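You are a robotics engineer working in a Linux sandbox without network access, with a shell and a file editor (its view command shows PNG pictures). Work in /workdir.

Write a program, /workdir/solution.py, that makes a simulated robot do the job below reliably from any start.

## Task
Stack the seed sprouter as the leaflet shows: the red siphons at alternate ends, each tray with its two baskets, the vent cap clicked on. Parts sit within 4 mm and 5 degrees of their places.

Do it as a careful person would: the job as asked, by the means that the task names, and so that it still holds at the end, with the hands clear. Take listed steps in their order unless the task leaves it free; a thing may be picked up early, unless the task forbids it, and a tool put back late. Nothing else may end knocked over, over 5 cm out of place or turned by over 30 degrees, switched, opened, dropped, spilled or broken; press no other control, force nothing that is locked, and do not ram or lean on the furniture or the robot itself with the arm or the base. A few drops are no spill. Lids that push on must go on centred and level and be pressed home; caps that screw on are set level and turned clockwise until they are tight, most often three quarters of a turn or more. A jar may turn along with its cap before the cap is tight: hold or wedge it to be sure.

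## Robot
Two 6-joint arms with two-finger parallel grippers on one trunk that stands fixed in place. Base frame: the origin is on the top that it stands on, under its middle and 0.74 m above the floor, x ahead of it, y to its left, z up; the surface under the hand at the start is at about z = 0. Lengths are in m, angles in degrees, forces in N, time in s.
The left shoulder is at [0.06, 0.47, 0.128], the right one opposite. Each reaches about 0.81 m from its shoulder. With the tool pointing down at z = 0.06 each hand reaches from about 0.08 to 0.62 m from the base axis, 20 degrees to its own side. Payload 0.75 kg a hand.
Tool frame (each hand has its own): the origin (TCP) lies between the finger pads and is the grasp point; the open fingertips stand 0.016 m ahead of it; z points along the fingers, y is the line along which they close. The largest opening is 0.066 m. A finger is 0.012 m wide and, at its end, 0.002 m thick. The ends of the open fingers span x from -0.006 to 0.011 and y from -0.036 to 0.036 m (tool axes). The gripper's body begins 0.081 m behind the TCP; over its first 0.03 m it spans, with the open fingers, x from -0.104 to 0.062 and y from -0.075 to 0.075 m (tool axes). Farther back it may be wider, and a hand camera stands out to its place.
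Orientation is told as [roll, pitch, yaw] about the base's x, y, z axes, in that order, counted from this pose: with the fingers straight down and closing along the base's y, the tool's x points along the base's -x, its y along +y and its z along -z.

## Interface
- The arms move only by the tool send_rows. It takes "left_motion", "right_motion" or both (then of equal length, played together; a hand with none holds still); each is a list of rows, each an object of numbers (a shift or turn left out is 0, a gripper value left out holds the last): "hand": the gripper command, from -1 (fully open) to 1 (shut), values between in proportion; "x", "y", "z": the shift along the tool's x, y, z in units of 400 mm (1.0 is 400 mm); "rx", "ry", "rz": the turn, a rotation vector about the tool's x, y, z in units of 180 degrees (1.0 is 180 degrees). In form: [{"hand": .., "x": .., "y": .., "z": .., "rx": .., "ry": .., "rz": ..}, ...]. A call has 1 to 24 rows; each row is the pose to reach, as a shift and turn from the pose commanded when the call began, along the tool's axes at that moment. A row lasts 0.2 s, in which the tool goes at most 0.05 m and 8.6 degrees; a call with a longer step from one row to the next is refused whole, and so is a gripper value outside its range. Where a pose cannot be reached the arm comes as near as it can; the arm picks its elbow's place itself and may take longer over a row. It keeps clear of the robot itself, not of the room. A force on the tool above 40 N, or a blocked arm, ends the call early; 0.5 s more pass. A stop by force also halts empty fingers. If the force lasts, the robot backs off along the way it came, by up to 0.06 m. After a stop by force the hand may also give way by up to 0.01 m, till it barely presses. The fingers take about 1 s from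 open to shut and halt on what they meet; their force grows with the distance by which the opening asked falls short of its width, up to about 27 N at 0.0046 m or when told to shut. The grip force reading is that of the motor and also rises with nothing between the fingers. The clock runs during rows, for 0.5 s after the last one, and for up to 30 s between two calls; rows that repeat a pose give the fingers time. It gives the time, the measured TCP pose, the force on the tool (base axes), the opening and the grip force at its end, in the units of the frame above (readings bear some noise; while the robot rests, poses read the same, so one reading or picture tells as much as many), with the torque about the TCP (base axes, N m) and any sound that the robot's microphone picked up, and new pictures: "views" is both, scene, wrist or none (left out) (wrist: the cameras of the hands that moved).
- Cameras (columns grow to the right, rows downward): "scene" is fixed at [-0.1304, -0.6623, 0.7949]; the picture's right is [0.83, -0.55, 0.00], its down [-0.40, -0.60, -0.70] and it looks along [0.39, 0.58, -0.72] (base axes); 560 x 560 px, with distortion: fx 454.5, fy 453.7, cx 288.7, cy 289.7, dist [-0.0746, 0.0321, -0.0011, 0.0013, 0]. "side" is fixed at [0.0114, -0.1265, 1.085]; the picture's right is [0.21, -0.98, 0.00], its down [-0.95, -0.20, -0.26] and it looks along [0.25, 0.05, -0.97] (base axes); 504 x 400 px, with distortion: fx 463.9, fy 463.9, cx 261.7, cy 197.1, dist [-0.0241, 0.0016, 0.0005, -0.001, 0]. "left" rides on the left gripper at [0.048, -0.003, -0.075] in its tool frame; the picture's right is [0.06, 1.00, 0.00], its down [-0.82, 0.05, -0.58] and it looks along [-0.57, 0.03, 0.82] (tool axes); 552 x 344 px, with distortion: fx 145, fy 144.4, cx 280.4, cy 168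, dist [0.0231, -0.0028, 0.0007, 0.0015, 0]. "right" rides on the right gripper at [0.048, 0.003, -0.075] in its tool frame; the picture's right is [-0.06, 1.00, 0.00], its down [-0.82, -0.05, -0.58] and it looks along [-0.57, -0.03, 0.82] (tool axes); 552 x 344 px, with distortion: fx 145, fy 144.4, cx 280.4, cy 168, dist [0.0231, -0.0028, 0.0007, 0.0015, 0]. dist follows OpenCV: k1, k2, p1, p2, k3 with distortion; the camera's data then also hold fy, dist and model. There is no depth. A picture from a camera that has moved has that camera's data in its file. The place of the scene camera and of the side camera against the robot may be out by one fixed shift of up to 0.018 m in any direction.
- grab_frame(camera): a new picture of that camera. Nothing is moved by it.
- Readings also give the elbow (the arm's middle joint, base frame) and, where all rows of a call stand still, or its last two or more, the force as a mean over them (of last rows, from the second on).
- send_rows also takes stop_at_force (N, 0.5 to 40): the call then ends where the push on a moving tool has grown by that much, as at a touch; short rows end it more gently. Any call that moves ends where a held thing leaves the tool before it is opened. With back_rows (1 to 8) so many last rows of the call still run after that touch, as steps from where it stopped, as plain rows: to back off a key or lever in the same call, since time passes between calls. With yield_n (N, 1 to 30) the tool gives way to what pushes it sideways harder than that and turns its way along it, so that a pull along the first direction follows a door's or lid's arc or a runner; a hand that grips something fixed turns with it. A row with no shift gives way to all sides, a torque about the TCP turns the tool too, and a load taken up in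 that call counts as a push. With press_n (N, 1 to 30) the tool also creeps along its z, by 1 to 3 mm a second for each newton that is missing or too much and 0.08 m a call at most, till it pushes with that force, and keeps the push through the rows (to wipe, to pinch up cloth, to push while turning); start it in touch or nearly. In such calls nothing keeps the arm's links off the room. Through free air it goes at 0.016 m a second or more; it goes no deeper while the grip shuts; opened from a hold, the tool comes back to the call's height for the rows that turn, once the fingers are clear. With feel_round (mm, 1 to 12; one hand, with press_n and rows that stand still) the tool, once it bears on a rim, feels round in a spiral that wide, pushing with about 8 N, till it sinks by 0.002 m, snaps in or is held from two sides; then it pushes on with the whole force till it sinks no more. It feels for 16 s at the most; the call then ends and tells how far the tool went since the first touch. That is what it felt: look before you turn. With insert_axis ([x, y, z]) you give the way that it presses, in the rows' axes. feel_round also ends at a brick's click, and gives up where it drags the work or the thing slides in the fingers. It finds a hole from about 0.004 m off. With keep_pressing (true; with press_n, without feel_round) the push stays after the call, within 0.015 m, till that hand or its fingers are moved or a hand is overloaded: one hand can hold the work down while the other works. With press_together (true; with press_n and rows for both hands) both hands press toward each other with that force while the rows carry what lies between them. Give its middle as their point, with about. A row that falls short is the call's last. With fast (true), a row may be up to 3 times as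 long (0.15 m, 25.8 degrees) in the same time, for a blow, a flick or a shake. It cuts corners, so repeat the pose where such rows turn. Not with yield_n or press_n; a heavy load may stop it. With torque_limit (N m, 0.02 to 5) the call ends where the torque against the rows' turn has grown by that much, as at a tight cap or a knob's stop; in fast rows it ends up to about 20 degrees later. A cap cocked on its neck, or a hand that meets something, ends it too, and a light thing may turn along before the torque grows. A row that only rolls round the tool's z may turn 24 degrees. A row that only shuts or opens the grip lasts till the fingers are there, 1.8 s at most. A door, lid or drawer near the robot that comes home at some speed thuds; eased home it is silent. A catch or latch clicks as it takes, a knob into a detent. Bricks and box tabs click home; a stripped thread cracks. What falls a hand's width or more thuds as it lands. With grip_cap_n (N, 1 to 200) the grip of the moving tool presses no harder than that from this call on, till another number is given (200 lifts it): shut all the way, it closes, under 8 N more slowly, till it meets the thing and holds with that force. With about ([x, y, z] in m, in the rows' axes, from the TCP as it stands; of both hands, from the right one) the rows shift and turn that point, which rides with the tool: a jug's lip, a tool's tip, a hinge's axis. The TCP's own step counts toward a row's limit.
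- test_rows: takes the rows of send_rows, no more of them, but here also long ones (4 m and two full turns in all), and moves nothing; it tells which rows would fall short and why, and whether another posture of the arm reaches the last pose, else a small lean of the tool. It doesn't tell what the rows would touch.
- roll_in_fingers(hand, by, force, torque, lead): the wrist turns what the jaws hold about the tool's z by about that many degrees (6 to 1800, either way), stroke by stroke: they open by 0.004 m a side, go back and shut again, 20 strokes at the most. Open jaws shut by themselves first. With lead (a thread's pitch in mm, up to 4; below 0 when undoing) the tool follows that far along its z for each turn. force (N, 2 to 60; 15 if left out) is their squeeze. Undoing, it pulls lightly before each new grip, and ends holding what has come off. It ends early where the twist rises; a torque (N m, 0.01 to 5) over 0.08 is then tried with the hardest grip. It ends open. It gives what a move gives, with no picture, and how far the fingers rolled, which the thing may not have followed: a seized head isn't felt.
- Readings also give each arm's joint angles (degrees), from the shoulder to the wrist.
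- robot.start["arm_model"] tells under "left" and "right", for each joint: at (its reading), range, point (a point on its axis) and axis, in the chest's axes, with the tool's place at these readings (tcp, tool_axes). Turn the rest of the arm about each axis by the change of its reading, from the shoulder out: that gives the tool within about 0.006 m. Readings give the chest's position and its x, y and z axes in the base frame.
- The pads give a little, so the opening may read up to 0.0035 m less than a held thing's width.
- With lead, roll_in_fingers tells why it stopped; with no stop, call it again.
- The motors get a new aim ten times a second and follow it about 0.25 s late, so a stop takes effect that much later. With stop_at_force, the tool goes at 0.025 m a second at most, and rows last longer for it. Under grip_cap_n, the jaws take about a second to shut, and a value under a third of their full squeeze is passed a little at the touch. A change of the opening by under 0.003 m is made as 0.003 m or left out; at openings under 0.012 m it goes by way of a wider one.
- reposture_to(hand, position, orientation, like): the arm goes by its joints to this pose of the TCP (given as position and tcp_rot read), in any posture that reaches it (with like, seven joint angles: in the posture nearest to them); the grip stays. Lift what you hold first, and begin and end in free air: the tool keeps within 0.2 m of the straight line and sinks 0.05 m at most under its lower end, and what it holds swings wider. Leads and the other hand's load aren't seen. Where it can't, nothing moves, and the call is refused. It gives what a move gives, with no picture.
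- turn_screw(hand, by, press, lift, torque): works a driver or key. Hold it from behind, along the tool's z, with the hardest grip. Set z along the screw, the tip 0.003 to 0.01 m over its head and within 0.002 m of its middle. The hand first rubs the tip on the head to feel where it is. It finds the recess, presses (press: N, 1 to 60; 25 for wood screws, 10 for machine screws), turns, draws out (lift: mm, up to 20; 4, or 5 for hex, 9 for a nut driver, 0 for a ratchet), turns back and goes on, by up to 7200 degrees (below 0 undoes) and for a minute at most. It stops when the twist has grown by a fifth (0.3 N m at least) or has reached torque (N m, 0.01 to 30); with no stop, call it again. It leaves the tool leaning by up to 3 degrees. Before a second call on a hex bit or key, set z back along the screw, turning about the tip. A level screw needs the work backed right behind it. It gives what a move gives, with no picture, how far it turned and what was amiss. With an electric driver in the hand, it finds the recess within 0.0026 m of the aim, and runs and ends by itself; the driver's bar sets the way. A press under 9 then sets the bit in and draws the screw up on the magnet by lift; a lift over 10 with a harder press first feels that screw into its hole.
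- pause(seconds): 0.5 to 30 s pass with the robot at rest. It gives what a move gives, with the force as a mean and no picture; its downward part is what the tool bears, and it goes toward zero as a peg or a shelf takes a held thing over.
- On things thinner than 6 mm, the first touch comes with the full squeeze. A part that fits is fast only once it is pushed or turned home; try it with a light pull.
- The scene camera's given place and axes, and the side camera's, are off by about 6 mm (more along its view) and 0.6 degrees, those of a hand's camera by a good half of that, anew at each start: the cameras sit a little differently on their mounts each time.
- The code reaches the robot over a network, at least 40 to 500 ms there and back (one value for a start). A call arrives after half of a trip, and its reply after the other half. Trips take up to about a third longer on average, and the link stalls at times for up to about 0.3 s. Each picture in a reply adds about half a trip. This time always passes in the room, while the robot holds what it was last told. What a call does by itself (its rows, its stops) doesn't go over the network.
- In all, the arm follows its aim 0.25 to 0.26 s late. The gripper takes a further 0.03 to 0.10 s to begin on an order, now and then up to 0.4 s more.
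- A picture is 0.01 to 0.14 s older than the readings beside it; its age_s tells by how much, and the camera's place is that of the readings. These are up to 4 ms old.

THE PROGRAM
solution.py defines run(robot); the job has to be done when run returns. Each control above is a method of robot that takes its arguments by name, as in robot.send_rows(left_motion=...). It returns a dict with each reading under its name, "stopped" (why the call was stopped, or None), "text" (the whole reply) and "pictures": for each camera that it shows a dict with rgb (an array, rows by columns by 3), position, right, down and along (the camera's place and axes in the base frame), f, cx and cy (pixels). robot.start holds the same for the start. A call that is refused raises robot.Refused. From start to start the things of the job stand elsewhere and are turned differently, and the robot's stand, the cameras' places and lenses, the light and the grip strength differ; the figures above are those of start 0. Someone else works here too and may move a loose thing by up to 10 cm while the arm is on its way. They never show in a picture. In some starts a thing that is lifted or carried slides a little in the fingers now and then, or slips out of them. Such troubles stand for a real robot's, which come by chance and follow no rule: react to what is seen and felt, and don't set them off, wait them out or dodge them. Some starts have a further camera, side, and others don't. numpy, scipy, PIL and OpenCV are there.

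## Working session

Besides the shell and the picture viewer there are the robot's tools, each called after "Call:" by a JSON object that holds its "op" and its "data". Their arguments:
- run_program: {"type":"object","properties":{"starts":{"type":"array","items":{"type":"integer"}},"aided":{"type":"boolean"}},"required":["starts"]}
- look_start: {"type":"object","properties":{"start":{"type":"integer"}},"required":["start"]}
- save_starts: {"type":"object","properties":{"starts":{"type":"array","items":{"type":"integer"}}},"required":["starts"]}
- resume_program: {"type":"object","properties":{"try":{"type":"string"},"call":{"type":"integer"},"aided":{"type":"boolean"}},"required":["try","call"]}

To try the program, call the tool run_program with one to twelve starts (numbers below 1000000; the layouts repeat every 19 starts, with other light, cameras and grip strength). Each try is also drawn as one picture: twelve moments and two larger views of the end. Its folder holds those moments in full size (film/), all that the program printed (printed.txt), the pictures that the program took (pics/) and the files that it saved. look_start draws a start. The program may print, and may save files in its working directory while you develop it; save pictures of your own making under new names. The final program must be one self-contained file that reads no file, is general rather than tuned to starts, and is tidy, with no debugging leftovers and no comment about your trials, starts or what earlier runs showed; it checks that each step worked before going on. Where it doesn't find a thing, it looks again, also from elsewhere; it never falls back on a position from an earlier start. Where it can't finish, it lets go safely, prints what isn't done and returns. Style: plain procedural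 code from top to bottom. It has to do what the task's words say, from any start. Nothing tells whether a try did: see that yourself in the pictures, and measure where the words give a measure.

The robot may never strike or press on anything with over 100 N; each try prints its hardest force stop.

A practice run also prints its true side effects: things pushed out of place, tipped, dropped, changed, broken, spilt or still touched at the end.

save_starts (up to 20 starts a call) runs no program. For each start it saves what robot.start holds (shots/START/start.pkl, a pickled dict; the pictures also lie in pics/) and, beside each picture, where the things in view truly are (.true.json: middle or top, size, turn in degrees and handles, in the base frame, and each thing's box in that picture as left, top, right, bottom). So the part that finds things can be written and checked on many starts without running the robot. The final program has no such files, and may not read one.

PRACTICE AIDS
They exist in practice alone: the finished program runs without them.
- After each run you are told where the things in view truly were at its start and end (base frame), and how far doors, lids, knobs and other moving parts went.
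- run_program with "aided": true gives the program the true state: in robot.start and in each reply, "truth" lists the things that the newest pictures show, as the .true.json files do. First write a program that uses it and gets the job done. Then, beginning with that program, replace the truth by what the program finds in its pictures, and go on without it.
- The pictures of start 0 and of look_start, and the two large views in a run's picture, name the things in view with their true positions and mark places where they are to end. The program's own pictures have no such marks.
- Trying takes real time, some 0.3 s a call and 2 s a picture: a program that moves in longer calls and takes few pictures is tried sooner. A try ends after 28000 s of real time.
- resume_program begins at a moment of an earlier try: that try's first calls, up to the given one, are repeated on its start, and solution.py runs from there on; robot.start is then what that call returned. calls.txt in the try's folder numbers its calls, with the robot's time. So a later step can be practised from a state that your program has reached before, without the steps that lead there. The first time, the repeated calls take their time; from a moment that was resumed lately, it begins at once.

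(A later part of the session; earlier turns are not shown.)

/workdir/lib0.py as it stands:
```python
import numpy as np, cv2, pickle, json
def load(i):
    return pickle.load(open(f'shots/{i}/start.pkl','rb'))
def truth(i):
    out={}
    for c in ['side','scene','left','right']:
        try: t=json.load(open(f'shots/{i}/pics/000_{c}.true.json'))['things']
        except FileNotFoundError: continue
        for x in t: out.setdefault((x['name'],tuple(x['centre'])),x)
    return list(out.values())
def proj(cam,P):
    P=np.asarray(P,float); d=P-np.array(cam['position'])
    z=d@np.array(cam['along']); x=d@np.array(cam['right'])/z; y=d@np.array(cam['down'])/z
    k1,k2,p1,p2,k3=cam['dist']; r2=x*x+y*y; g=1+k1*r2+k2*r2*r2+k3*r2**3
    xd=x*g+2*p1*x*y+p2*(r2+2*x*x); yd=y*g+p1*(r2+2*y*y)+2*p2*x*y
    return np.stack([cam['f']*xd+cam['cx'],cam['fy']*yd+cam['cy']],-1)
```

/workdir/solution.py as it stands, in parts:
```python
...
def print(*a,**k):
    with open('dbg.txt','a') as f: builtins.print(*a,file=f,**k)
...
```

View /workdir/tmp/a.png

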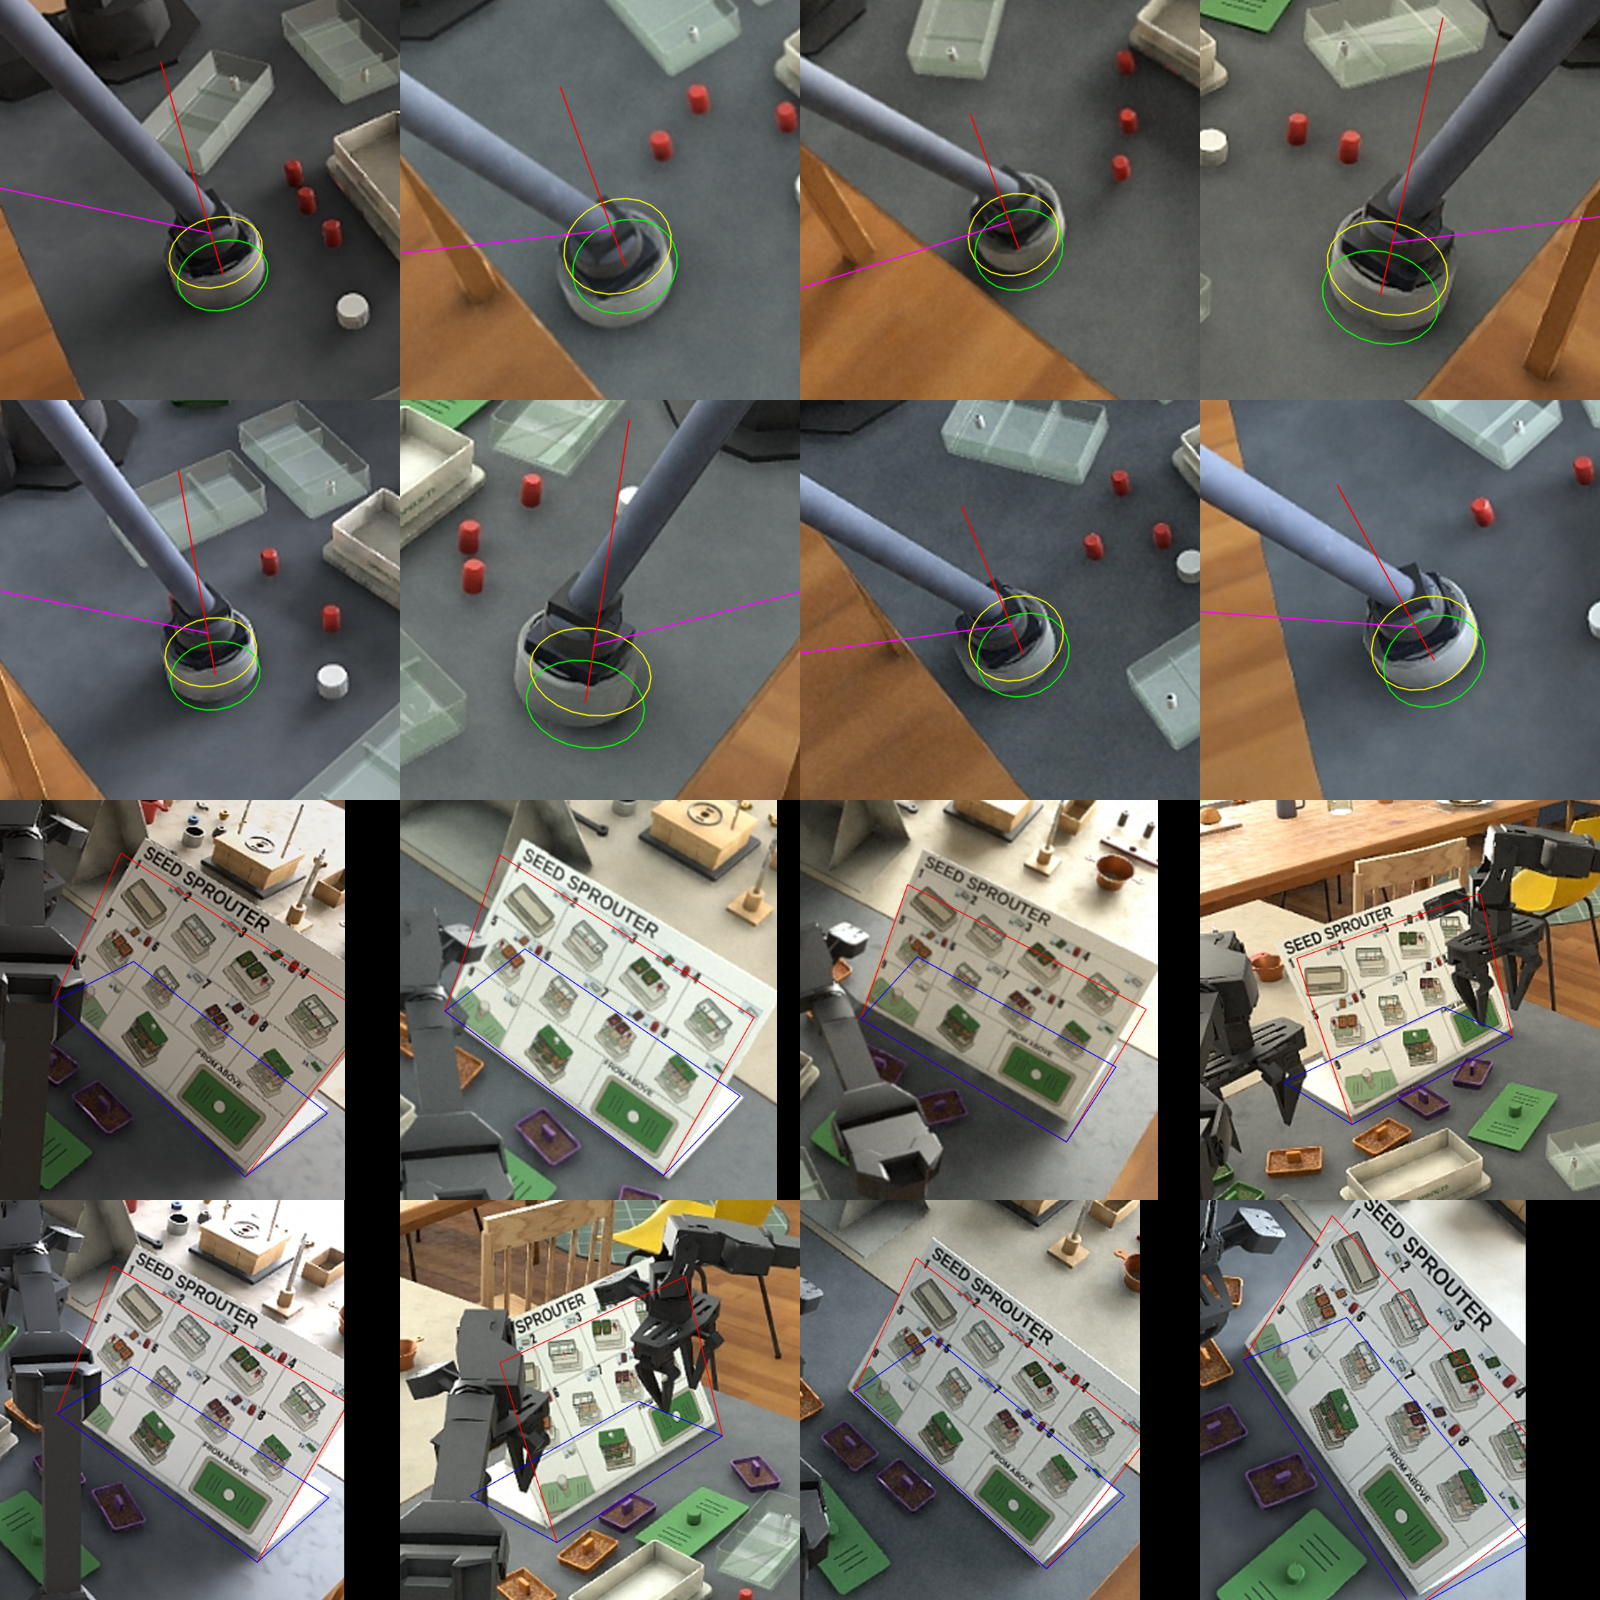

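```bash
mkdir -p /workdir/src && cd /workdir/src && cat > p1_geometry.py <<'E'
"""Stack the seed sprouter: three trays with baskets and siphons, the lid and the vent cap.

The hand cameras find the parts by their outlines. One Kalman filter holds the
places of the parts and the errors of both arms, and every picture refines it.
Lengths are in metres and angles in radians; a pose is a 4 x 4 matrix.
"""
import cv2
import numpy as np
from numpy.linalg import inv, norm
from scipy.spatial import ConvexHull
from scipy.spatial.transform import Rotation

MM = 1e-3
DEG = np.pi / 180
X, Y, Z = np.eye(3)


class Trouble(Exception):
    """A step did not work."""


# ---------------------------------------------------------------- poses and shapes

def pose(shift=(0, 0, 0), turn=(0, 0, 0)):
    T = np.eye(4)
    T[:3, :3] = cv2.Rodrigues(np.array(turn, float))[0]
    T[:3, 3] = shift
    return T


def upright(x, y, z=0.0, yaw=0.0):
    return pose((x, y, z), Z * yaw)


def raised(T, height):
    return pose(Z * height) @ T


def twist(T):
    """The shift and the rotation vector of a pose."""
    return np.r_[T[:3, 3], Rotation.from_matrix(T[:3, :3]).as_rotvec()]


def adjoint(T):
    """Carries a small twist from the frame T into the frame that T is given in."""
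    R = T[:3, :3]
    return np.block([[R, np.cross(T[:3, 3], R.T).T], [np.zeros((3, 3)), R]])


def apply(T, points):
    return points @ T[:3, :3].T + T[:3, 3]


def yaw_of(T):
    return np.arctan2(T[1, 0], T[0, 0])


def tilt_of(T):
    return np.arccos(min(T[2, 2], 1.0))


def wrap(angle):
    return (angle + np.pi) % (2 * np.pi) - np.pi


def spread(across, up, tilt, yaw):
    """The covariance of a pose, from deviations in mm and degrees."""
    return np.diag([across * MM, across * MM, up * MM, tilt * DEG, tilt * DEG, yaw * DEG]) ** 2


def ring(length, width, radius, z):
    """A level rectangle with round corners, from measures in mm."""
    points = []
    for k, (sx, sy) in enumerate(((1, 1), (-1, 1), (-1, -1), (1, -1))):
        for a in np.linspace(k, k + 1, 5) * np.pi / 2:
            points.append((sx * (length / 2 - radius) + radius * np.cos(a),
                           sy * (width / 2 - radius) + radius * np.sin(a), z))
    return np.array(points) * MM


def disc(diameter, z):
    a = np.arange(24) * np.pi / 12
    return np.c_[diameter / 2 * np.cos(a), diameter / 2 * np.sin(a), np.full(24, z)] * MM


def solid(*rings):
    """The convex hull of the rings: corners, face planes, and edges with their two faces."""
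    corners = np.vstack(rings)
    hull = ConvexHull(corners)
    planes = hull.equations
    edges = [(face[k - 2], face[k - 1], i, beside[k])
             for i, (face, beside) in enumerate(zip(hull.simplices, hull.neighbors))
             for k in range(3)
             if beside[k] > i and planes[i, :3] @ planes[beside[k], :3] < 1 - 1e-7]
    return dict(corners=corners, planes=planes, edges=np.array(edges),
                faces=np.unique(planes.round(6), axis=0), middle=corners.mean(0))


def outline(shape, eye, step):
    """Points along the outline of a solid seen from eye, with their tangents and normals."""
    front = shape["planes"][:, :3] @ eye + shape["planes"][:, 3] > 0
    edges = shape["edges"][front[shape["edges"][:, 2]] != front[shape["edges"][:, 3]]]
    first = shape["corners"][edges[:, 0]]
    along = shape["corners"][edges[:, 1]] - first
    length = norm(along, axis=1)
    end = np.cumsum(length)
    s = np.arange(step / 2, length.sum(), step)
    k = np.searchsorted(end, s)
    tangent = along[k] / length[k, None]
    points = first[k] + tangent * (length[k] - end[k] + s)[:, None]
    normal = np.cross(tangent, points - eye)
    normal *= np.sign(((points - shape["middle"]) * normal).sum(1))[:, None]
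    return points, tangent, normal / (norm(normal, axis=1)[:, None] + 1e-12)


def entry(shape, eye, points):
    """Where the rays from eye to the points enter a solid: 1 is at the point, inf is a miss."""
    faces = shape["faces"]
    slope = (points - eye) @ faces[:, :3].T
    t = -(faces[:, :3] @ eye + faces[:, 3]) / np.where(slope == 0, 1e-12, slope)
    enter = np.where(slope < 0, t, -np.inf).max(1)
    leave = np.where(slope >= 0, t, np.inf).min(1)
    return np.where((enter < leave) & (leave > 0), enter, np.inf)


def distance(shape, points):
    """How far points lie outside a solid, at the least."""
    return (points @ shape["faces"][:, :3].T + shape["faces"][:, 3]).max(-1)


# ---------------------------------------------------------------- the parts

# A part's frame stands at the middle of its foot. A tray's stub is at its +x end.
SHAPES = {
    "dish": solid(ring(176, 92, 5.5, 52), ring(176, 92, 5.5, 51.5)),
    "tray": solid(ring(176, 92, 6, 45.6), ring(176, 92, 6, 5), ring(168, 84.5, 3, 0)),
    "lid": solid(ring(176, 92, 6.5, 7), ring(176, 92, 6.5, 5), ring(168, 84, 3, 0)),
    "basket": solid(ring(55, 83, 6, 14.5), ring(54, 82, 6, 0)),
    "siphon": solid(disc(19, 0), disc(19, 24.5), disc(13.5, 29)),
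    "cap": solid(disc(32, 0), disc(31, 21)),
    "leaflet": solid(ring(420, 193, 0.1, 0), ring(420, 4, 0.1, 265) + Y * 45 * MM),
}
BODIES = dict(
    SHAPES,
    dish=solid(ring(176, 92, 5.5, 52), ring(200, 116, 12, 9), ring(200, 116, 12, 0)),
    lid=solid(ring(176, 92, 6.5, 7), ring(176, 92, 6.5, 0), disc(22, 27)),
    basket=solid(ring(55, 83, 6, 14.5), ring(55, 83, 6, 0), ring(6, 25, 1, 30)),
)
# Each sort of thing: its kind, the colour channel in which it stands out, and how many there are.
SORTS = {
    "dish": ("dish", "pale", 1),
    "tray": ("tray", "pale", 3),
    "lid": ("lid", "green", 1),
    "green basket": ("basket", "green", 2),
    "orange basket": ("basket", "orange", 2),
    "purple basket": ("basket", "purple", 2),
    "siphon": ("siphon", "red", 3),
    "vent cap": ("cap", "pale", 1),
    "leaflet": ("leaflet", "pale", 1),
}
CHANNELS = {
    "pale": (1 / 3, 1 / 3, 1 / 3),
    "green": (-0.5, 1, -0.5),
    "orange": (1, 0, -1),
    "purple": (0.5, -1, 0.5),
    "red": (1, -1, 0),
}

# One finger as convex pieces, in mm: tool x, distance outward from the pad, tool z.
FINGER = [
    [(x, t, z) for xs, ts, z in (((-1.5, 8), (0, 2), 16), ((-16, 18), (6, 25), -36),
                                 ((-20, 18), (7, 25), -59)) for x in xs for t in ts],
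    [(x, t, z) for x, z in ((18, -38), (21.5, -43), (24, -49), (23.5, -55), (18, -60))
     for t in (6, 26)],
    [(x, t, z) for x in (-20, 18) for t, z in ((7, -59), (26, -59), (7, -81), (42, -81))],
]


def finger_pieces(width):
    return [(np.array(piece) * MM + Y * width / 2) * (1, side, 1)
            for side in (-1, 1) for piece in FINGER]


# ---------------------------------------------------------------- the filter

# A node is a dict whose pose "T" is estimated; "at" gives its rows in the covariance.
FILTER = dict(nodes=[], cov=np.zeros((0, 0)))
THINGS = []


def add_node(node, T, cov):
    n = len(FILTER["cov"])
    FILTER["cov"] = np.pad(FILTER["cov"], (0, 6))
    FILTER["nodes"].append(node)
    node["at"] = slice(n, n + 6)
    reset_node(node, T, cov)
    return node


def reset_node(node, T, cov):
    node["T"] = T
    FILTER["cov"][node["at"]] = 0
    FILTER["cov"][:, node["at"]] = 0
    loosen_node(node, cov)


def loosen_node(node, cov):
    FILTER["cov"][node["at"], node["at"]] += cov


def update_filter(jacobian, prior, shift, posterior):
    """Takes in that the twist jacobian @ state, of covariance prior, was found to be shift."""
    gain = np.linalg.solve(prior, jacobian @ FILTER["cov"]).T
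    change = gain @ shift
    cov = FILTER["cov"] - gain @ (prior - posterior) @ gain.T
    FILTER["cov"] = (cov + cov.T) / 2
    for node in FILTER["nodes"]:
        node["T"] = node["T"] @ pose(*change[node["at"]].reshape(2, 3))


E
cat > p2_arm.py <<'E'
# ---------------------------------------------------------------- the arms

# Joints: waist, shoulder, elbow, forearm roll, wrist pitch, wrist roll; all 0 points straight up.
AXES = (Z, Y, Y, Z, Y, Z)
DOWN = np.diag([-1.0, 1.0, -1.0])
HALF_BAND = np.array([0.12, 0.9, 0.45, 0.15, 0.25, 0.2]) * DEG
RESOLUTION = np.array([0.14, 0.2, 0.2, 0.04, 0.04, 0.08]) * DEG
OPEN = 0.066
ARMS = {}


def make_arm(start, name):
    model = start["arm_model"][name]
    points = np.array(model["point"] + [model["tcp"]]) + start["chest position"]
    upper, fore, hand = (norm(points[b] - points[a]) for a, b in ((1, 3), (3, 5), (5, 7)))
    arm = dict(name=name, side=np.sign(points[1, 1]), shoulder=points[1], held=None,
               offsets=(0, 0, upper, fore, 0, 0), lengths=(upper, fore, hand),
               way=np.ones(6, int), trim=np.zeros((2, 6)), synced=False)
    take_readings(arm, start)
    arm["mount"] = inv(arm["read"]) @ camera_pose(start["pictures"][name])
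    errors = [spread(4, 4, 1.0, 0.1)]
    for axis, offset in zip(AXES, (1.5, 2, 2, 2.5, 2.5, 3)):
        errors.append(np.diag(np.r_[np.full(3, 0.6 * MM), (0.2 + axis * offset) * DEG]) ** 2)
    errors += [spread(3, 3, 0.4, 0.4), spread(0, 0, 0, 0)]
    arm["errors"] = [add_node({}, np.eye(4), cov) for cov in errors]
    # The joints' errors largely cancel at the fingertips.
    frames = chain(arm, arm["q"])
    jacobian = np.zeros((3, len(FILTER["cov"])))
    for node, frame in zip(arm["errors"], frames[:7]):
        jacobian[:, node["at"]] = adjoint(inv(frames[7]) @ frame)[:3]
    prior = jacobian @ FILTER["cov"] @ jacobian.T
    update_filter(jacobian, prior, np.zeros(3), inv(inv(prior) + np.eye(3) / (5 * MM) ** 2))
    return arm


def chain(arm, q, true=True):
    """The frames of the base, the six links and the tool: as they truly lie, or as read."""
    errors = [node["T"] for node in arm["errors"]] if true else [np.eye(4)] * 7
    frames = [pose(arm["shoulder"]) @ errors[0]]
    for axis, offset, angle, error in zip(AXES, arm["offsets"], q, errors[1:]):
        frames.append(frames[-1] @ pose(Z * offset, axis * angle) @ error)
    return frames + [frames[-1] @ pose(Z * arm["lengths"][2])]


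def tool_pose(arm):
    return chain(arm, arm["q"])[-1]


def model_joints(arm, T):
    """The joints of the error-free arm for a tool pose; stretched if it is out of reach."""
    upper, fore, hand = arm["lengths"]
    wrist = T[:3, 3] - hand * T[:3, 2] - arm["shoulder"]
    bend = np.arccos(np.clip((wrist @ wrist - upper ** 2 - fore ** 2) / (2 * upper * fore), -1, 1))
    waist = np.arctan2(wrist[1], wrist[0])
    lean = np.arctan2(norm(wrist[:2]), wrist[2])
    lean -= np.arctan2(fore * np.sin(bend), upper + fore * np.cos(bend))
    R = (pose(turn=Z * waist) @ pose(turn=Y * (lean + bend)))[:3, :3].T @ T[:3, :3]
    return np.array([waist, lean, bend, np.arctan2(R[1, 2], R[0, 2]),
                     np.arccos(np.clip(R[2, 2], -1, 1)), np.arctan2(R[2, 1], -R[2, 0])])


def joints_for(arm, T, rounds=3):
    """The readings at which the tool truly stands at T, or None if they are out of range."""
    aim = T
    q = model_joints(arm, aim)
    for _ in range(rounds):
        aim = chain(arm, q, true=False)[-1] @ inv(chain(arm, q)[-1]) @ T
        q = model_joints(arm, aim)
    return q if room_in_joints(q) > 0 else None


def room_in_joints(q):
    low = np.array([-140, -50, 10, -120, 15, -171]) * DEG
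    high = np.array([140, 78, 155, 120, 122, 171]) * DEG
    return min((q - low).min(), (high - q).min())


def take_readings(arm, reply):
    name = arm["name"]
    arm["read"] = pose(reply[name + "_position"])
    turn = Rotation.from_euler("xyz", reply[name + "_tcp_rot"], degrees=True)
    arm["read"][:3, :3] = turn.as_matrix() @ DOWN
    arm["q"] = model_joints(arm, arm["read"])
    arm["width"] = reply[name + "_width"]


def lead(arm, q, way):
    """How far each joint's command has to lie ahead of it, against gravity and friction."""
    out = arm["lengths"][0] * np.sin(q[1]) + arm["lengths"][1] * np.sin(q[1] + q[2])
    sag = np.array([0, 0.45 - 4.1 * out, -0.3, 0, 0.3, 0]) * DEG
    return sag + way * HALF_BAND + np.where(way > 0, *arm["trim"])


def reposture(robot, arm, q):
    """Goes to the joints q by a command that does not depend on the one before."""
    way = np.where(q > arm["q"], 1, -1)
    order = q + lead(arm, q, way)
    T = chain(arm, order, true=False)[-1]
    angles = Rotation.from_matrix(T[:3, :3] @ DOWN).as_euler("xyz", degrees=True)
    reply = robot.reposture_to(hand=arm["name"], position=T[:3, 3].tolist(),
                               orientation=angles.tolist())
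    take_readings(arm, reply)
    arm.update(order=order, way=way, synced=not reply["stopped"])


def send(robot, arm, orders, **options):
    """Commands the joints orders, one a row. Tells whether all rows were run."""
    for first in range(0, len(orders), 24):
        part = orders[first:first + 24]
        base = inv(chain(arm, arm["order"], true=False)[-1])
        steps = [twist(base @ chain(arm, q, true=False)[-1]) / np.repeat([0.4, np.pi], 3)
                 for q in part]
        rows = [dict(zip(("x", "y", "z", "rx", "ry", "rz"), step.tolist())) for step in steps]
        reply = robot.send_rows(**{arm["name"] + "_motion": rows}, **options)
        take_readings(arm, reply)
        arm["order"] = part[-1]
        if reply["stopped"] or "out of reach" in reply["text"]:
            arm.update(order=arm["q"] + lead(arm, arm["q"], 0 * arm["way"]), synced=False)
            return False
    return True


def follow(robot, arm, path, step=40 * MM, learn=True):
    """Moves through the joint readings in path, at most step a row."""
    orders, last, before = [], arm["order"], arm["q"]
    moved = np.zeros(6, bool)
    for q in path:
        moving = abs(q - before) > 1e-5
        moved |= moving
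        arm["way"] = np.where(moving, np.sign(q - before), arm["way"]).astype(int)
        begin = np.where(moving, before + lead(arm, before, arm["way"]), last)
        end = np.where(moving, q + lead(arm, q, arm["way"]), last)
        count = max(rows_needed(arm, last, end, 40 * MM), rows_needed(arm, before, q, step))
        for k in range(1, count + 1):
            order = begin + (end - begin) * k / count
            parts = rows_needed(arm, last, order, 48 * MM, 8.4 * DEG)
            orders += [last + (order - last) * (i + 1) / parts for i in range(parts)]
            last = order
        before = q
    if not send(robot, arm, orders + [last]):
        raise Trouble(f"the {arm['name']} arm was stopped on its way")
    if learn:
        missing = arm["order"] - arm["q"] - lead(arm, arm["q"], arm["way"])
        arm["trim"] += missing * moved * [arm["way"] > 0, arm["way"] < 0]
        arm["trim"] = np.clip(arm["trim"], -1.5 * DEG, 1.5 * DEG)


def rows_needed(arm, a, b, step, turn=7 * DEG):
    tools = [chain(arm, a + (b - a) * s, true=False)[-1] for s in np.linspace(0, 1, 5)]
    moves = [twist(inv(p) @ q) for p, q in zip(tools, tools[1:])]
    return 1 + int(4 * max(max(norm(m[:3]) / step, norm(m[3:]) / turn) for m in moves))


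def set_grip(robot, arm, width):
    """Opens the fingers to width; 0 shuts them on what lies between."""
    row = dict(hand=float(np.clip(1 - 2 * width / OPEN, -1, 1)))
    take_readings(arm, robot.send_rows(**{arm["name"] + "_motion": [row]}))


E
cat > p3_vision.py <<'E'
# ---------------------------------------------------------------- pictures

def camera_pose(picture):
    T = pose(picture["position"])
    axes = np.array([picture["right"], picture["down"], picture["along"]]).T
    T[:3, :3] = Rotation.from_matrix(axes).as_matrix()
    return T


def pixels(view, points):
    """Projects points given in the camera's frame."""
    lens = view["lens"]
    depth = np.maximum(points[..., 2], 1e-4)
    x, y = np.clip(points[..., 0] / depth, -3, 3), np.clip(points[..., 1] / depth, -3, 3)
    k1, k2, p1, p2, k3 = lens["dist"]
    r2 = np.minimum(x * x + y * y, 7)
    gain = 1 + r2 * (k1 + r2 * (k2 + r2 * k3))
    u = lens["f"] * (x * gain + 2 * p1 * x * y + p2 * (r2 + 2 * x * x)) + lens["cx"]
    v = lens["fy"] * (y * gain + p1 * (r2 + 2 * y * y) + 2 * p2 * x * y) + lens["cy"]
    return np.stack([u, v], -1).astype(np.float32)


def sample(image, uv, border=cv2.BORDER_REPLICATE):
    if uv.ndim == 2:
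        return sample(image, uv[None], border)[0]
    return cv2.remap(image, uv.astype(np.float32), None, cv2.INTER_LINEAR, borderMode=border)


def camera_frames(view):
    """The frames at which the nodes of the arm's errors act; the last one is the camera."""
    arm = view["arm"]
    frames = chain(arm, view["q"])
    mount = frames[7] @ arm["mount"] @ arm["errors"][7]["T"]
    return frames[:7] + [mount, mount @ arm["errors"][8]["T"]]


def make_view(arm, picture):
    """Prepares a picture: its colours are balanced so that the mat is grey."""
    view = dict(arm=arm, lens=picture, width=arm["width"],
                q=model_joints(arm, camera_pose(picture) @ inv(arm["mount"])))
    open_view(view)
    rgb = cv2.GaussianBlur(picture["rgb"].astype(np.float32), (0, 0), 0.6)
    ground = np.mgrid[-0.1:0.7:0.01, -0.55:0.55:0.01, 0:1].reshape(3, -1).T
    uv = pixels(view, apply(inv(camera_frames(view)[-1]), ground))
    seen = sample(rgb, uv[sample(view["free"], uv, cv2.BORDER_CONSTANT) > 0.99])
    darker = seen[seen.sum(1) <= np.percentile(seen.sum(1), 60)]
    mat = np.median(darker, axis=0) + 1
    view["rgb"] = rgb * (mat.mean() / mat)
    view["mat"] = mat.mean()
    view["channels"] = {name: view["rgb"] @ np.float32(mix) for name, mix in CHANNELS.items()}
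    return view


def open_view(view):
    """Gives the view an error of its own in the filter, and masks the fingers."""
    arm = view["arm"]
    reset_node(arm["errors"][8], np.eye(4), spread(0.3, 0.3, 0.12, 0.12))
    to_camera = inv(arm["mount"] @ arm["errors"][7]["T"])
    free = np.zeros(view["lens"]["rgb"].shape[:2], np.float32)
    free[2:-2, 2:-2] = 1
    for piece in finger_pieces(view["width"]):
        points = apply(to_camera, piece)
        points = np.vstack([points + d * MM for d in (X, -X, Y, -Y)])
        cv2.fillConvexPoly(free, cv2.convexHull(pixels(view, points).astype(np.int32)), 0)
    view["free"] = cv2.erode(free, np.ones((3, 3)))


def world_pose(thing):
    """A held thing's pose is kept in the frame of its hand's camera."""
    arm = thing["hand"]
    if arm is None:
        return thing["T"]
    return tool_pose(arm) @ arm["mount"] @ arm["errors"][7]["T"] @ thing["T"]


def predict(view, thing):
    """The thing's pose in the camera's frame, and how the filter's nodes move it."""
    jacobian = np.zeros((6, len(FILTER["cov"])))
    if "at" in thing:
        jacobian[:, thing["at"]] = np.eye(6)
    if thing["hand"] is view["arm"]:
        return thing["T"], jacobian
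    frames = camera_frames(view)
    to_thing = inv(world_pose(thing))
    for node, frame in zip(view["arm"]["errors"], frames):
        jacobian[:, node["at"]] = -adjoint(to_thing @ frame)
    return inv(to_thing @ frames[-1]), jacobian


def neighbours(view, thing):
    """The other things near the line of sight, with their poses in the camera's frame."""
    to_camera = inv(camera_frames(view)[-1])
    poses = [(other, other["T"] if other["hand"] is view["arm"] else to_camera @ world_pose(other))
             for other in THINGS if other is not thing and other is not thing.get("inside")]
    middle = apply(predict(view, thing)[0], thing["body"]["middle"])
    near = []
    for other, T in poses:
        centre = apply(T, other["body"]["middle"])
        apart = np.arccos(np.clip(centre @ middle / norm(centre) / norm(middle), -1, 1))
        if apart < 0.1 + 1.3 * (other["radius"] / norm(centre) + thing["radius"] / norm(middle)):
            near.append((other, T))
    return near


def visible_outline(view, thing, T, others):
    """The free part of a thing's outline: pixels, outward normals, and their motion per twist."""
    step = 2 * max(norm(T[:3, 3]), 0.08) / view["lens"]["f"]
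    points, tangent, normal = outline(thing["shape"], inv(T)[:3, 3], min(step, thing["radius"] / 6))
    total = len(points)
    uv = pixels(view, apply(T, points))
    keep = (sample(view["free"], uv, cv2.BORDER_CONSTANT) > 0.99) & (apply(T, points)[:, 2] > 0.02)
    for other, U in others:
        confusing = thing["channel"] in ("pale", other["channel"])
        for out in (0, 1.2 * step):
            probe = apply(inv(U) @ T, points + normal * out)
            keep &= entry(other["body"], inv(U)[:3, 3], probe) >= (np.inf if confusing else 1)
    points, tangent, normal, uv = points[keep], tangent[keep], normal[keep], uv[keep]
    motion = np.stack([pixels(view, apply(T, points + d * MM)) - pixels(view, apply(T, points - d * MM))
                       for d in (X, Y, Z)], -1) / (2 * MM)
    along = np.einsum("nij,nj->ni", motion, tangent)
    across = np.c_[along[:, 1], -along[:, 0]] / (norm(along, axis=1)[:, None] + 1e-9)
    across *= np.sign(np.einsum("ni,nij,nj->n", across, motion, normal))[:, None]
    push = np.einsum("ni,nij->nj", across, motion)
    return uv, across, np.c_[push, np.cross(points, push)], len(uv) / max(total, 1)


def nearest_edges(view, channel, uv, across, reach):
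    """Along each normal, the offset and the strength of the best edge that is brighter inside."""
    s = np.arange(-2 * reach.max() - 1, 2 * reach.max() + 1.01, 0.25)
    line = uv[:, None] + s[:, None] * across[:, None]
    profile = sample(view["channels"][channel], line)
    free = sample(view["free"], line, cv2.BORDER_CONSTANT)[:, 2:-2] > 0.5
    slope, s = (profile[:, :-4] - profile[:, 4:]) * free, s[2:-2]
    left, middle, right = slope[:, :-2], slope[:, 1:-1], slope[:, 2:]
    peak = (middle >= left) & (middle > right) & (middle > 0) & free[:, :-2] & free[:, 2:]
    worth = np.sqrt(middle * peak) * np.exp(-0.5 * (s[1:-1] / reach[:, None]) ** 2)
    i, k = np.arange(len(uv)), worth.argmax(1)
    a, b, c = left[i, k], middle[i, k], right[i, k]
    return s[1:-1][k] + 0.125 * np.clip((a - c) / (a - 2 * b + c - 1e-9), -1, 1), b * peak[i, k]


def fit_outline(view, thing, T, prior):
    """Fits the thing's outline to the picture, from the pose T with the covariance prior.

    Gives the twist from T, its covariance, the share of the outline that is in view,
    and the support: the share of that which lies on an edge, in the worst direction.
    """
    others = neighbours(view, thing)
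    stiffness = np.zeros((7, 7))
    stiffness[:6, :6], stiffness[6, 6] = inv(prior), 1 / 0.25 ** 2
    x, limit = np.zeros(7), None
    while limit is None or limit > 0.5:
        uv, across, motion, share = visible_outline(view, thing, T @ pose(x[:3], x[3:6]), others)
        if len(uv) < 12:
            return None
        doubt = np.sqrt(np.einsum("ni,ij,nj->n", motion, prior, motion))
        limit = np.clip(1.5 * doubt.max(), 1.5, 12) if limit is None else limit * 0.6
        reach = np.clip(np.minimum(1.5 * doubt, limit), 1, None)
        offset, strength = nearest_edges(view, thing["channel"], uv, across, reach)
        clear = strength > max(1.5, 0.15 * np.percentile(strength, 70))
        J = np.c_[motion, np.ones(len(uv))]
        goal = offset + motion @ x[:6]
        unit = 1 / (0.3 ** 2 * max(1, len(uv) / 40))
        for scale in np.maximum(0.35, np.outer((1, 0.5, 0.3, 0.3), reach)):
            weight = unit * clear / (1 + ((J @ x - goal) / scale) ** 2)
            information = (J.T * weight) @ J + stiffness
            x = np.linalg.solve(information, (J.T * weight) @ goal)
    good = clear & (abs(J @ x - goal) < 0.8)
    level = motion[:, [0, 1, 5]] / [1, 1, thing["radius"]]
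    floor = np.eye(3) * 0.02 * (level ** 2).sum()
    ratio = np.linalg.solve(level.T @ level + floor, level[good].T @ level[good] + floor * good.mean())
    return dict(shift=x[:6], cov=inv(information)[:6, :6], share=share, count=len(uv),
                support=np.linalg.eigvals(ratio).real.min(), strength=np.median(strength),
                bias=x[6], surprise=np.sqrt(x[:6] @ stiffness[:6, :6] @ x[:6]))


def observe(view, thing, least=0.6):
    """Refines the filter with the thing's outline, if that is seen where it is expected."""
    T, jacobian = predict(view, thing)
    blur = 0.1 + 0.5 * norm(T[:3, 3])
    prior = jacobian @ FILTER["cov"] @ jacobian.T + spread(blur, blur, 0.1, 0.1)
    fit = fit_outline(view, thing, T, prior)
    if fit is None or fit["support"] < least or fit["surprise"] > 5 or abs(fit["bias"]) > 0.8:
        return None
    update_filter(jacobian, prior, fit["shift"], fit["cov"])
    return fit


def new_thing(sort, T):
    kind, channel, _ = SORTS[sort]
    body = BODIES[kind]
    return dict(sort=sort, kind=kind, channel=channel, T=T, hand=None, shape=SHAPES[kind], body=body,
                radius=norm(body["corners"] - body["middle"], axis=1).max())


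E
cd /workdir && cat > devlib.py <<'E'


# ======== development only ========
import builtins, pickle, time
LOG = []
def dprint(*a):
    with open('dbg.txt', 'a') as f: builtins.print(*a, file=f)
np.set_printoptions(precision=2, suppress=True, linewidth=220)
class Rec:
    def __init__(s, robot):
        s._r = robot; s.start = robot.start; s.Refused = robot.Refused; s.n = 0; s.t = 0; s.truth = {}; s.last = robot.start
        LOG.append(('start', {}, robot.start))
    def __getattr__(s, name):
        def call(**kw):
            r = getattr(s._r, name)(**kw); s.n += 1; s.t = r.get('t', s.t); s.last = r
            LOG.append((name, kw, r))
            if r.get('stopped') or 'out of reach' in r['text']: dprint('   !! call', s.n, name, r['text'][:500])
            return r
        return call
def save_log():
    pickle.dump(LOG, open('log.pkl', 'wb'))
E
cat > ex6.py <<'E'
def hand_at(x, y, z, yaw, pitch):
    T = pose((x, y, z), Z * yaw * DEG) @ pose(turn=-Y * pitch * DEG)
    T[:3, :3] = T[:3, :3] @ DOWN
    return T
SURVEY = [(0.34, 0.10, 0.20, 0, -5), (0.30, 0.12, 0.17, -40, 5), (0.27, 0.16, 0.17, -90, 5), (0.14, 0.17, 0.19, -130, 0), (0.17, 0.2, 0.20, -60, -10), (0.15, 0.2, 0.20, 0, 0),
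          (0.26, 0.2, 0.17, 70, 0), (0.33, 0.10, 0.21, 15, 25), (0.33, 0.30, 0.21, 0, 25)]
def run(robot):
    robot = Rec(robot)
    for name in ('left', 'right'): ARMS[name] = make_arm(robot.start, name)
    for arm in ARMS.values():
        arm['park'] = joints_for(arm, hand_at(0.22, arm['side'] * 0.43, 0.22, 0, 0))
        reposture(robot, arm, arm['park'])
    for arm in ARMS.values():
        s = arm['side']
        for x, y, z, yaw, pitch in SURVEY:
            q = joints_for(arm, hand_at(x, s * y, z, s * yaw, pitch))
            if q is None: dprint('unreachable', x, y, z, yaw, pitch); continue
            follow(robot, arm, [q]); dprint(arm['name'], robot.t, (arm['q'] - q) / DEG, arm['trim'].ravel() / DEG)
            robot.grab_frame(camera=arm['name'])
        follow(robot, arm, [arm['park']])
    save_log()
E
cat src/p1_geometry.py src/p2_arm.py src/p3_vision.py devlib.py ex6.py > solution.py && python - <<'E'
from solution import *
import lib0
s=lib0.load(0)
for n in ('left','right'):
    a=ARMS[n]=make_arm(s,n); print(a['q']/DEG, s[n+'_joint angles'], a['lengths']); print(twist(inv(chain(a,a['q'],False)[-1])@a['read']))
    for x,y,z,yaw,p in SURVEY+[(0.22,0.43,0.22,0,0)]:
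        q=joints_for(a,hand_at(x,a['side']*y,z,a['side']*yaw,p)); print(None if q is None else q/DEG)
np.set_printoptions(precision=6); print(s['pictures']['left']['right'],s['pictures']['left']['position'])
E
```

```text
[-50.88  22.92  58.64   0.07  99.16 -50.86] [50.9, 11.7, 0.0, 69.8, 0.0, 99.2, 50.8] (np.float64(0.30591049344538673), np.float64(0.2999682316512867), np.float64(0.19971492182608694))
[ 0.  0. -0. -0.  0.  0.]
[-51.19  34.99  51.14  -3.92  96.99 -51.56]
[-56.2   21.26  77.22   1.43  76.72 -16.47]
[-54.31  12.42  88.71  -3.02  74.83  36.38]
[-75.05   2.56  95.87   0.    81.57  54.95]
[-66.98   5.27  91.63  -1.21  93.03  -6.94]
[-71.54  -2.53  99.04  -0.    83.49 -71.54]
[ -53.45    7.96   93.84    0.     78.2  -123.45]
[-64.3   26.19  66.02  24.71  83.48 -81.21]
[-42.46  -8.58 106.17  18.41  64.62 -47.78]
[-13.99 -26.08 112.86   0.    93.22 -13.99]
[53.8  38.18 42.76  0.05 99.85 53.7 ] [53.8, 26.9, 0.0, 54.0, 0.0, 99.9, 53.6] (np.float64(0.3058535106877147), np.float64(0.2999935165966091), np.float64(0.199818517660401))
[-0.  0.  0.  0.  0.  0.]
[51.2  35.03 51.05  3.92 97.04 51.58]
[56.21 21.28 77.16 -1.43 76.76 16.48]
[ 54.33  12.44  88.65   3.02  74.86 -36.36]
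[ 75.06   2.59  95.81   0.    81.6  -54.94]
[66.99  5.3  91.57  1.21 93.06  6.95]
[71.55 -2.5  98.98 -0.   83.52 71.55]
[ 53.47   7.98  93.79   0.    78.23 123.47]
[ 64.31  26.23  65.95 -24.71  83.53  81.2 ]
[ 42.5   -8.57 106.13 -18.42  64.66  47.82]
[ 14.06 -26.08 112.83   0.    93.25  14.06]
[-0.0596  0.9982  0.0105] [0.2735 0.1449 0.3291]
```

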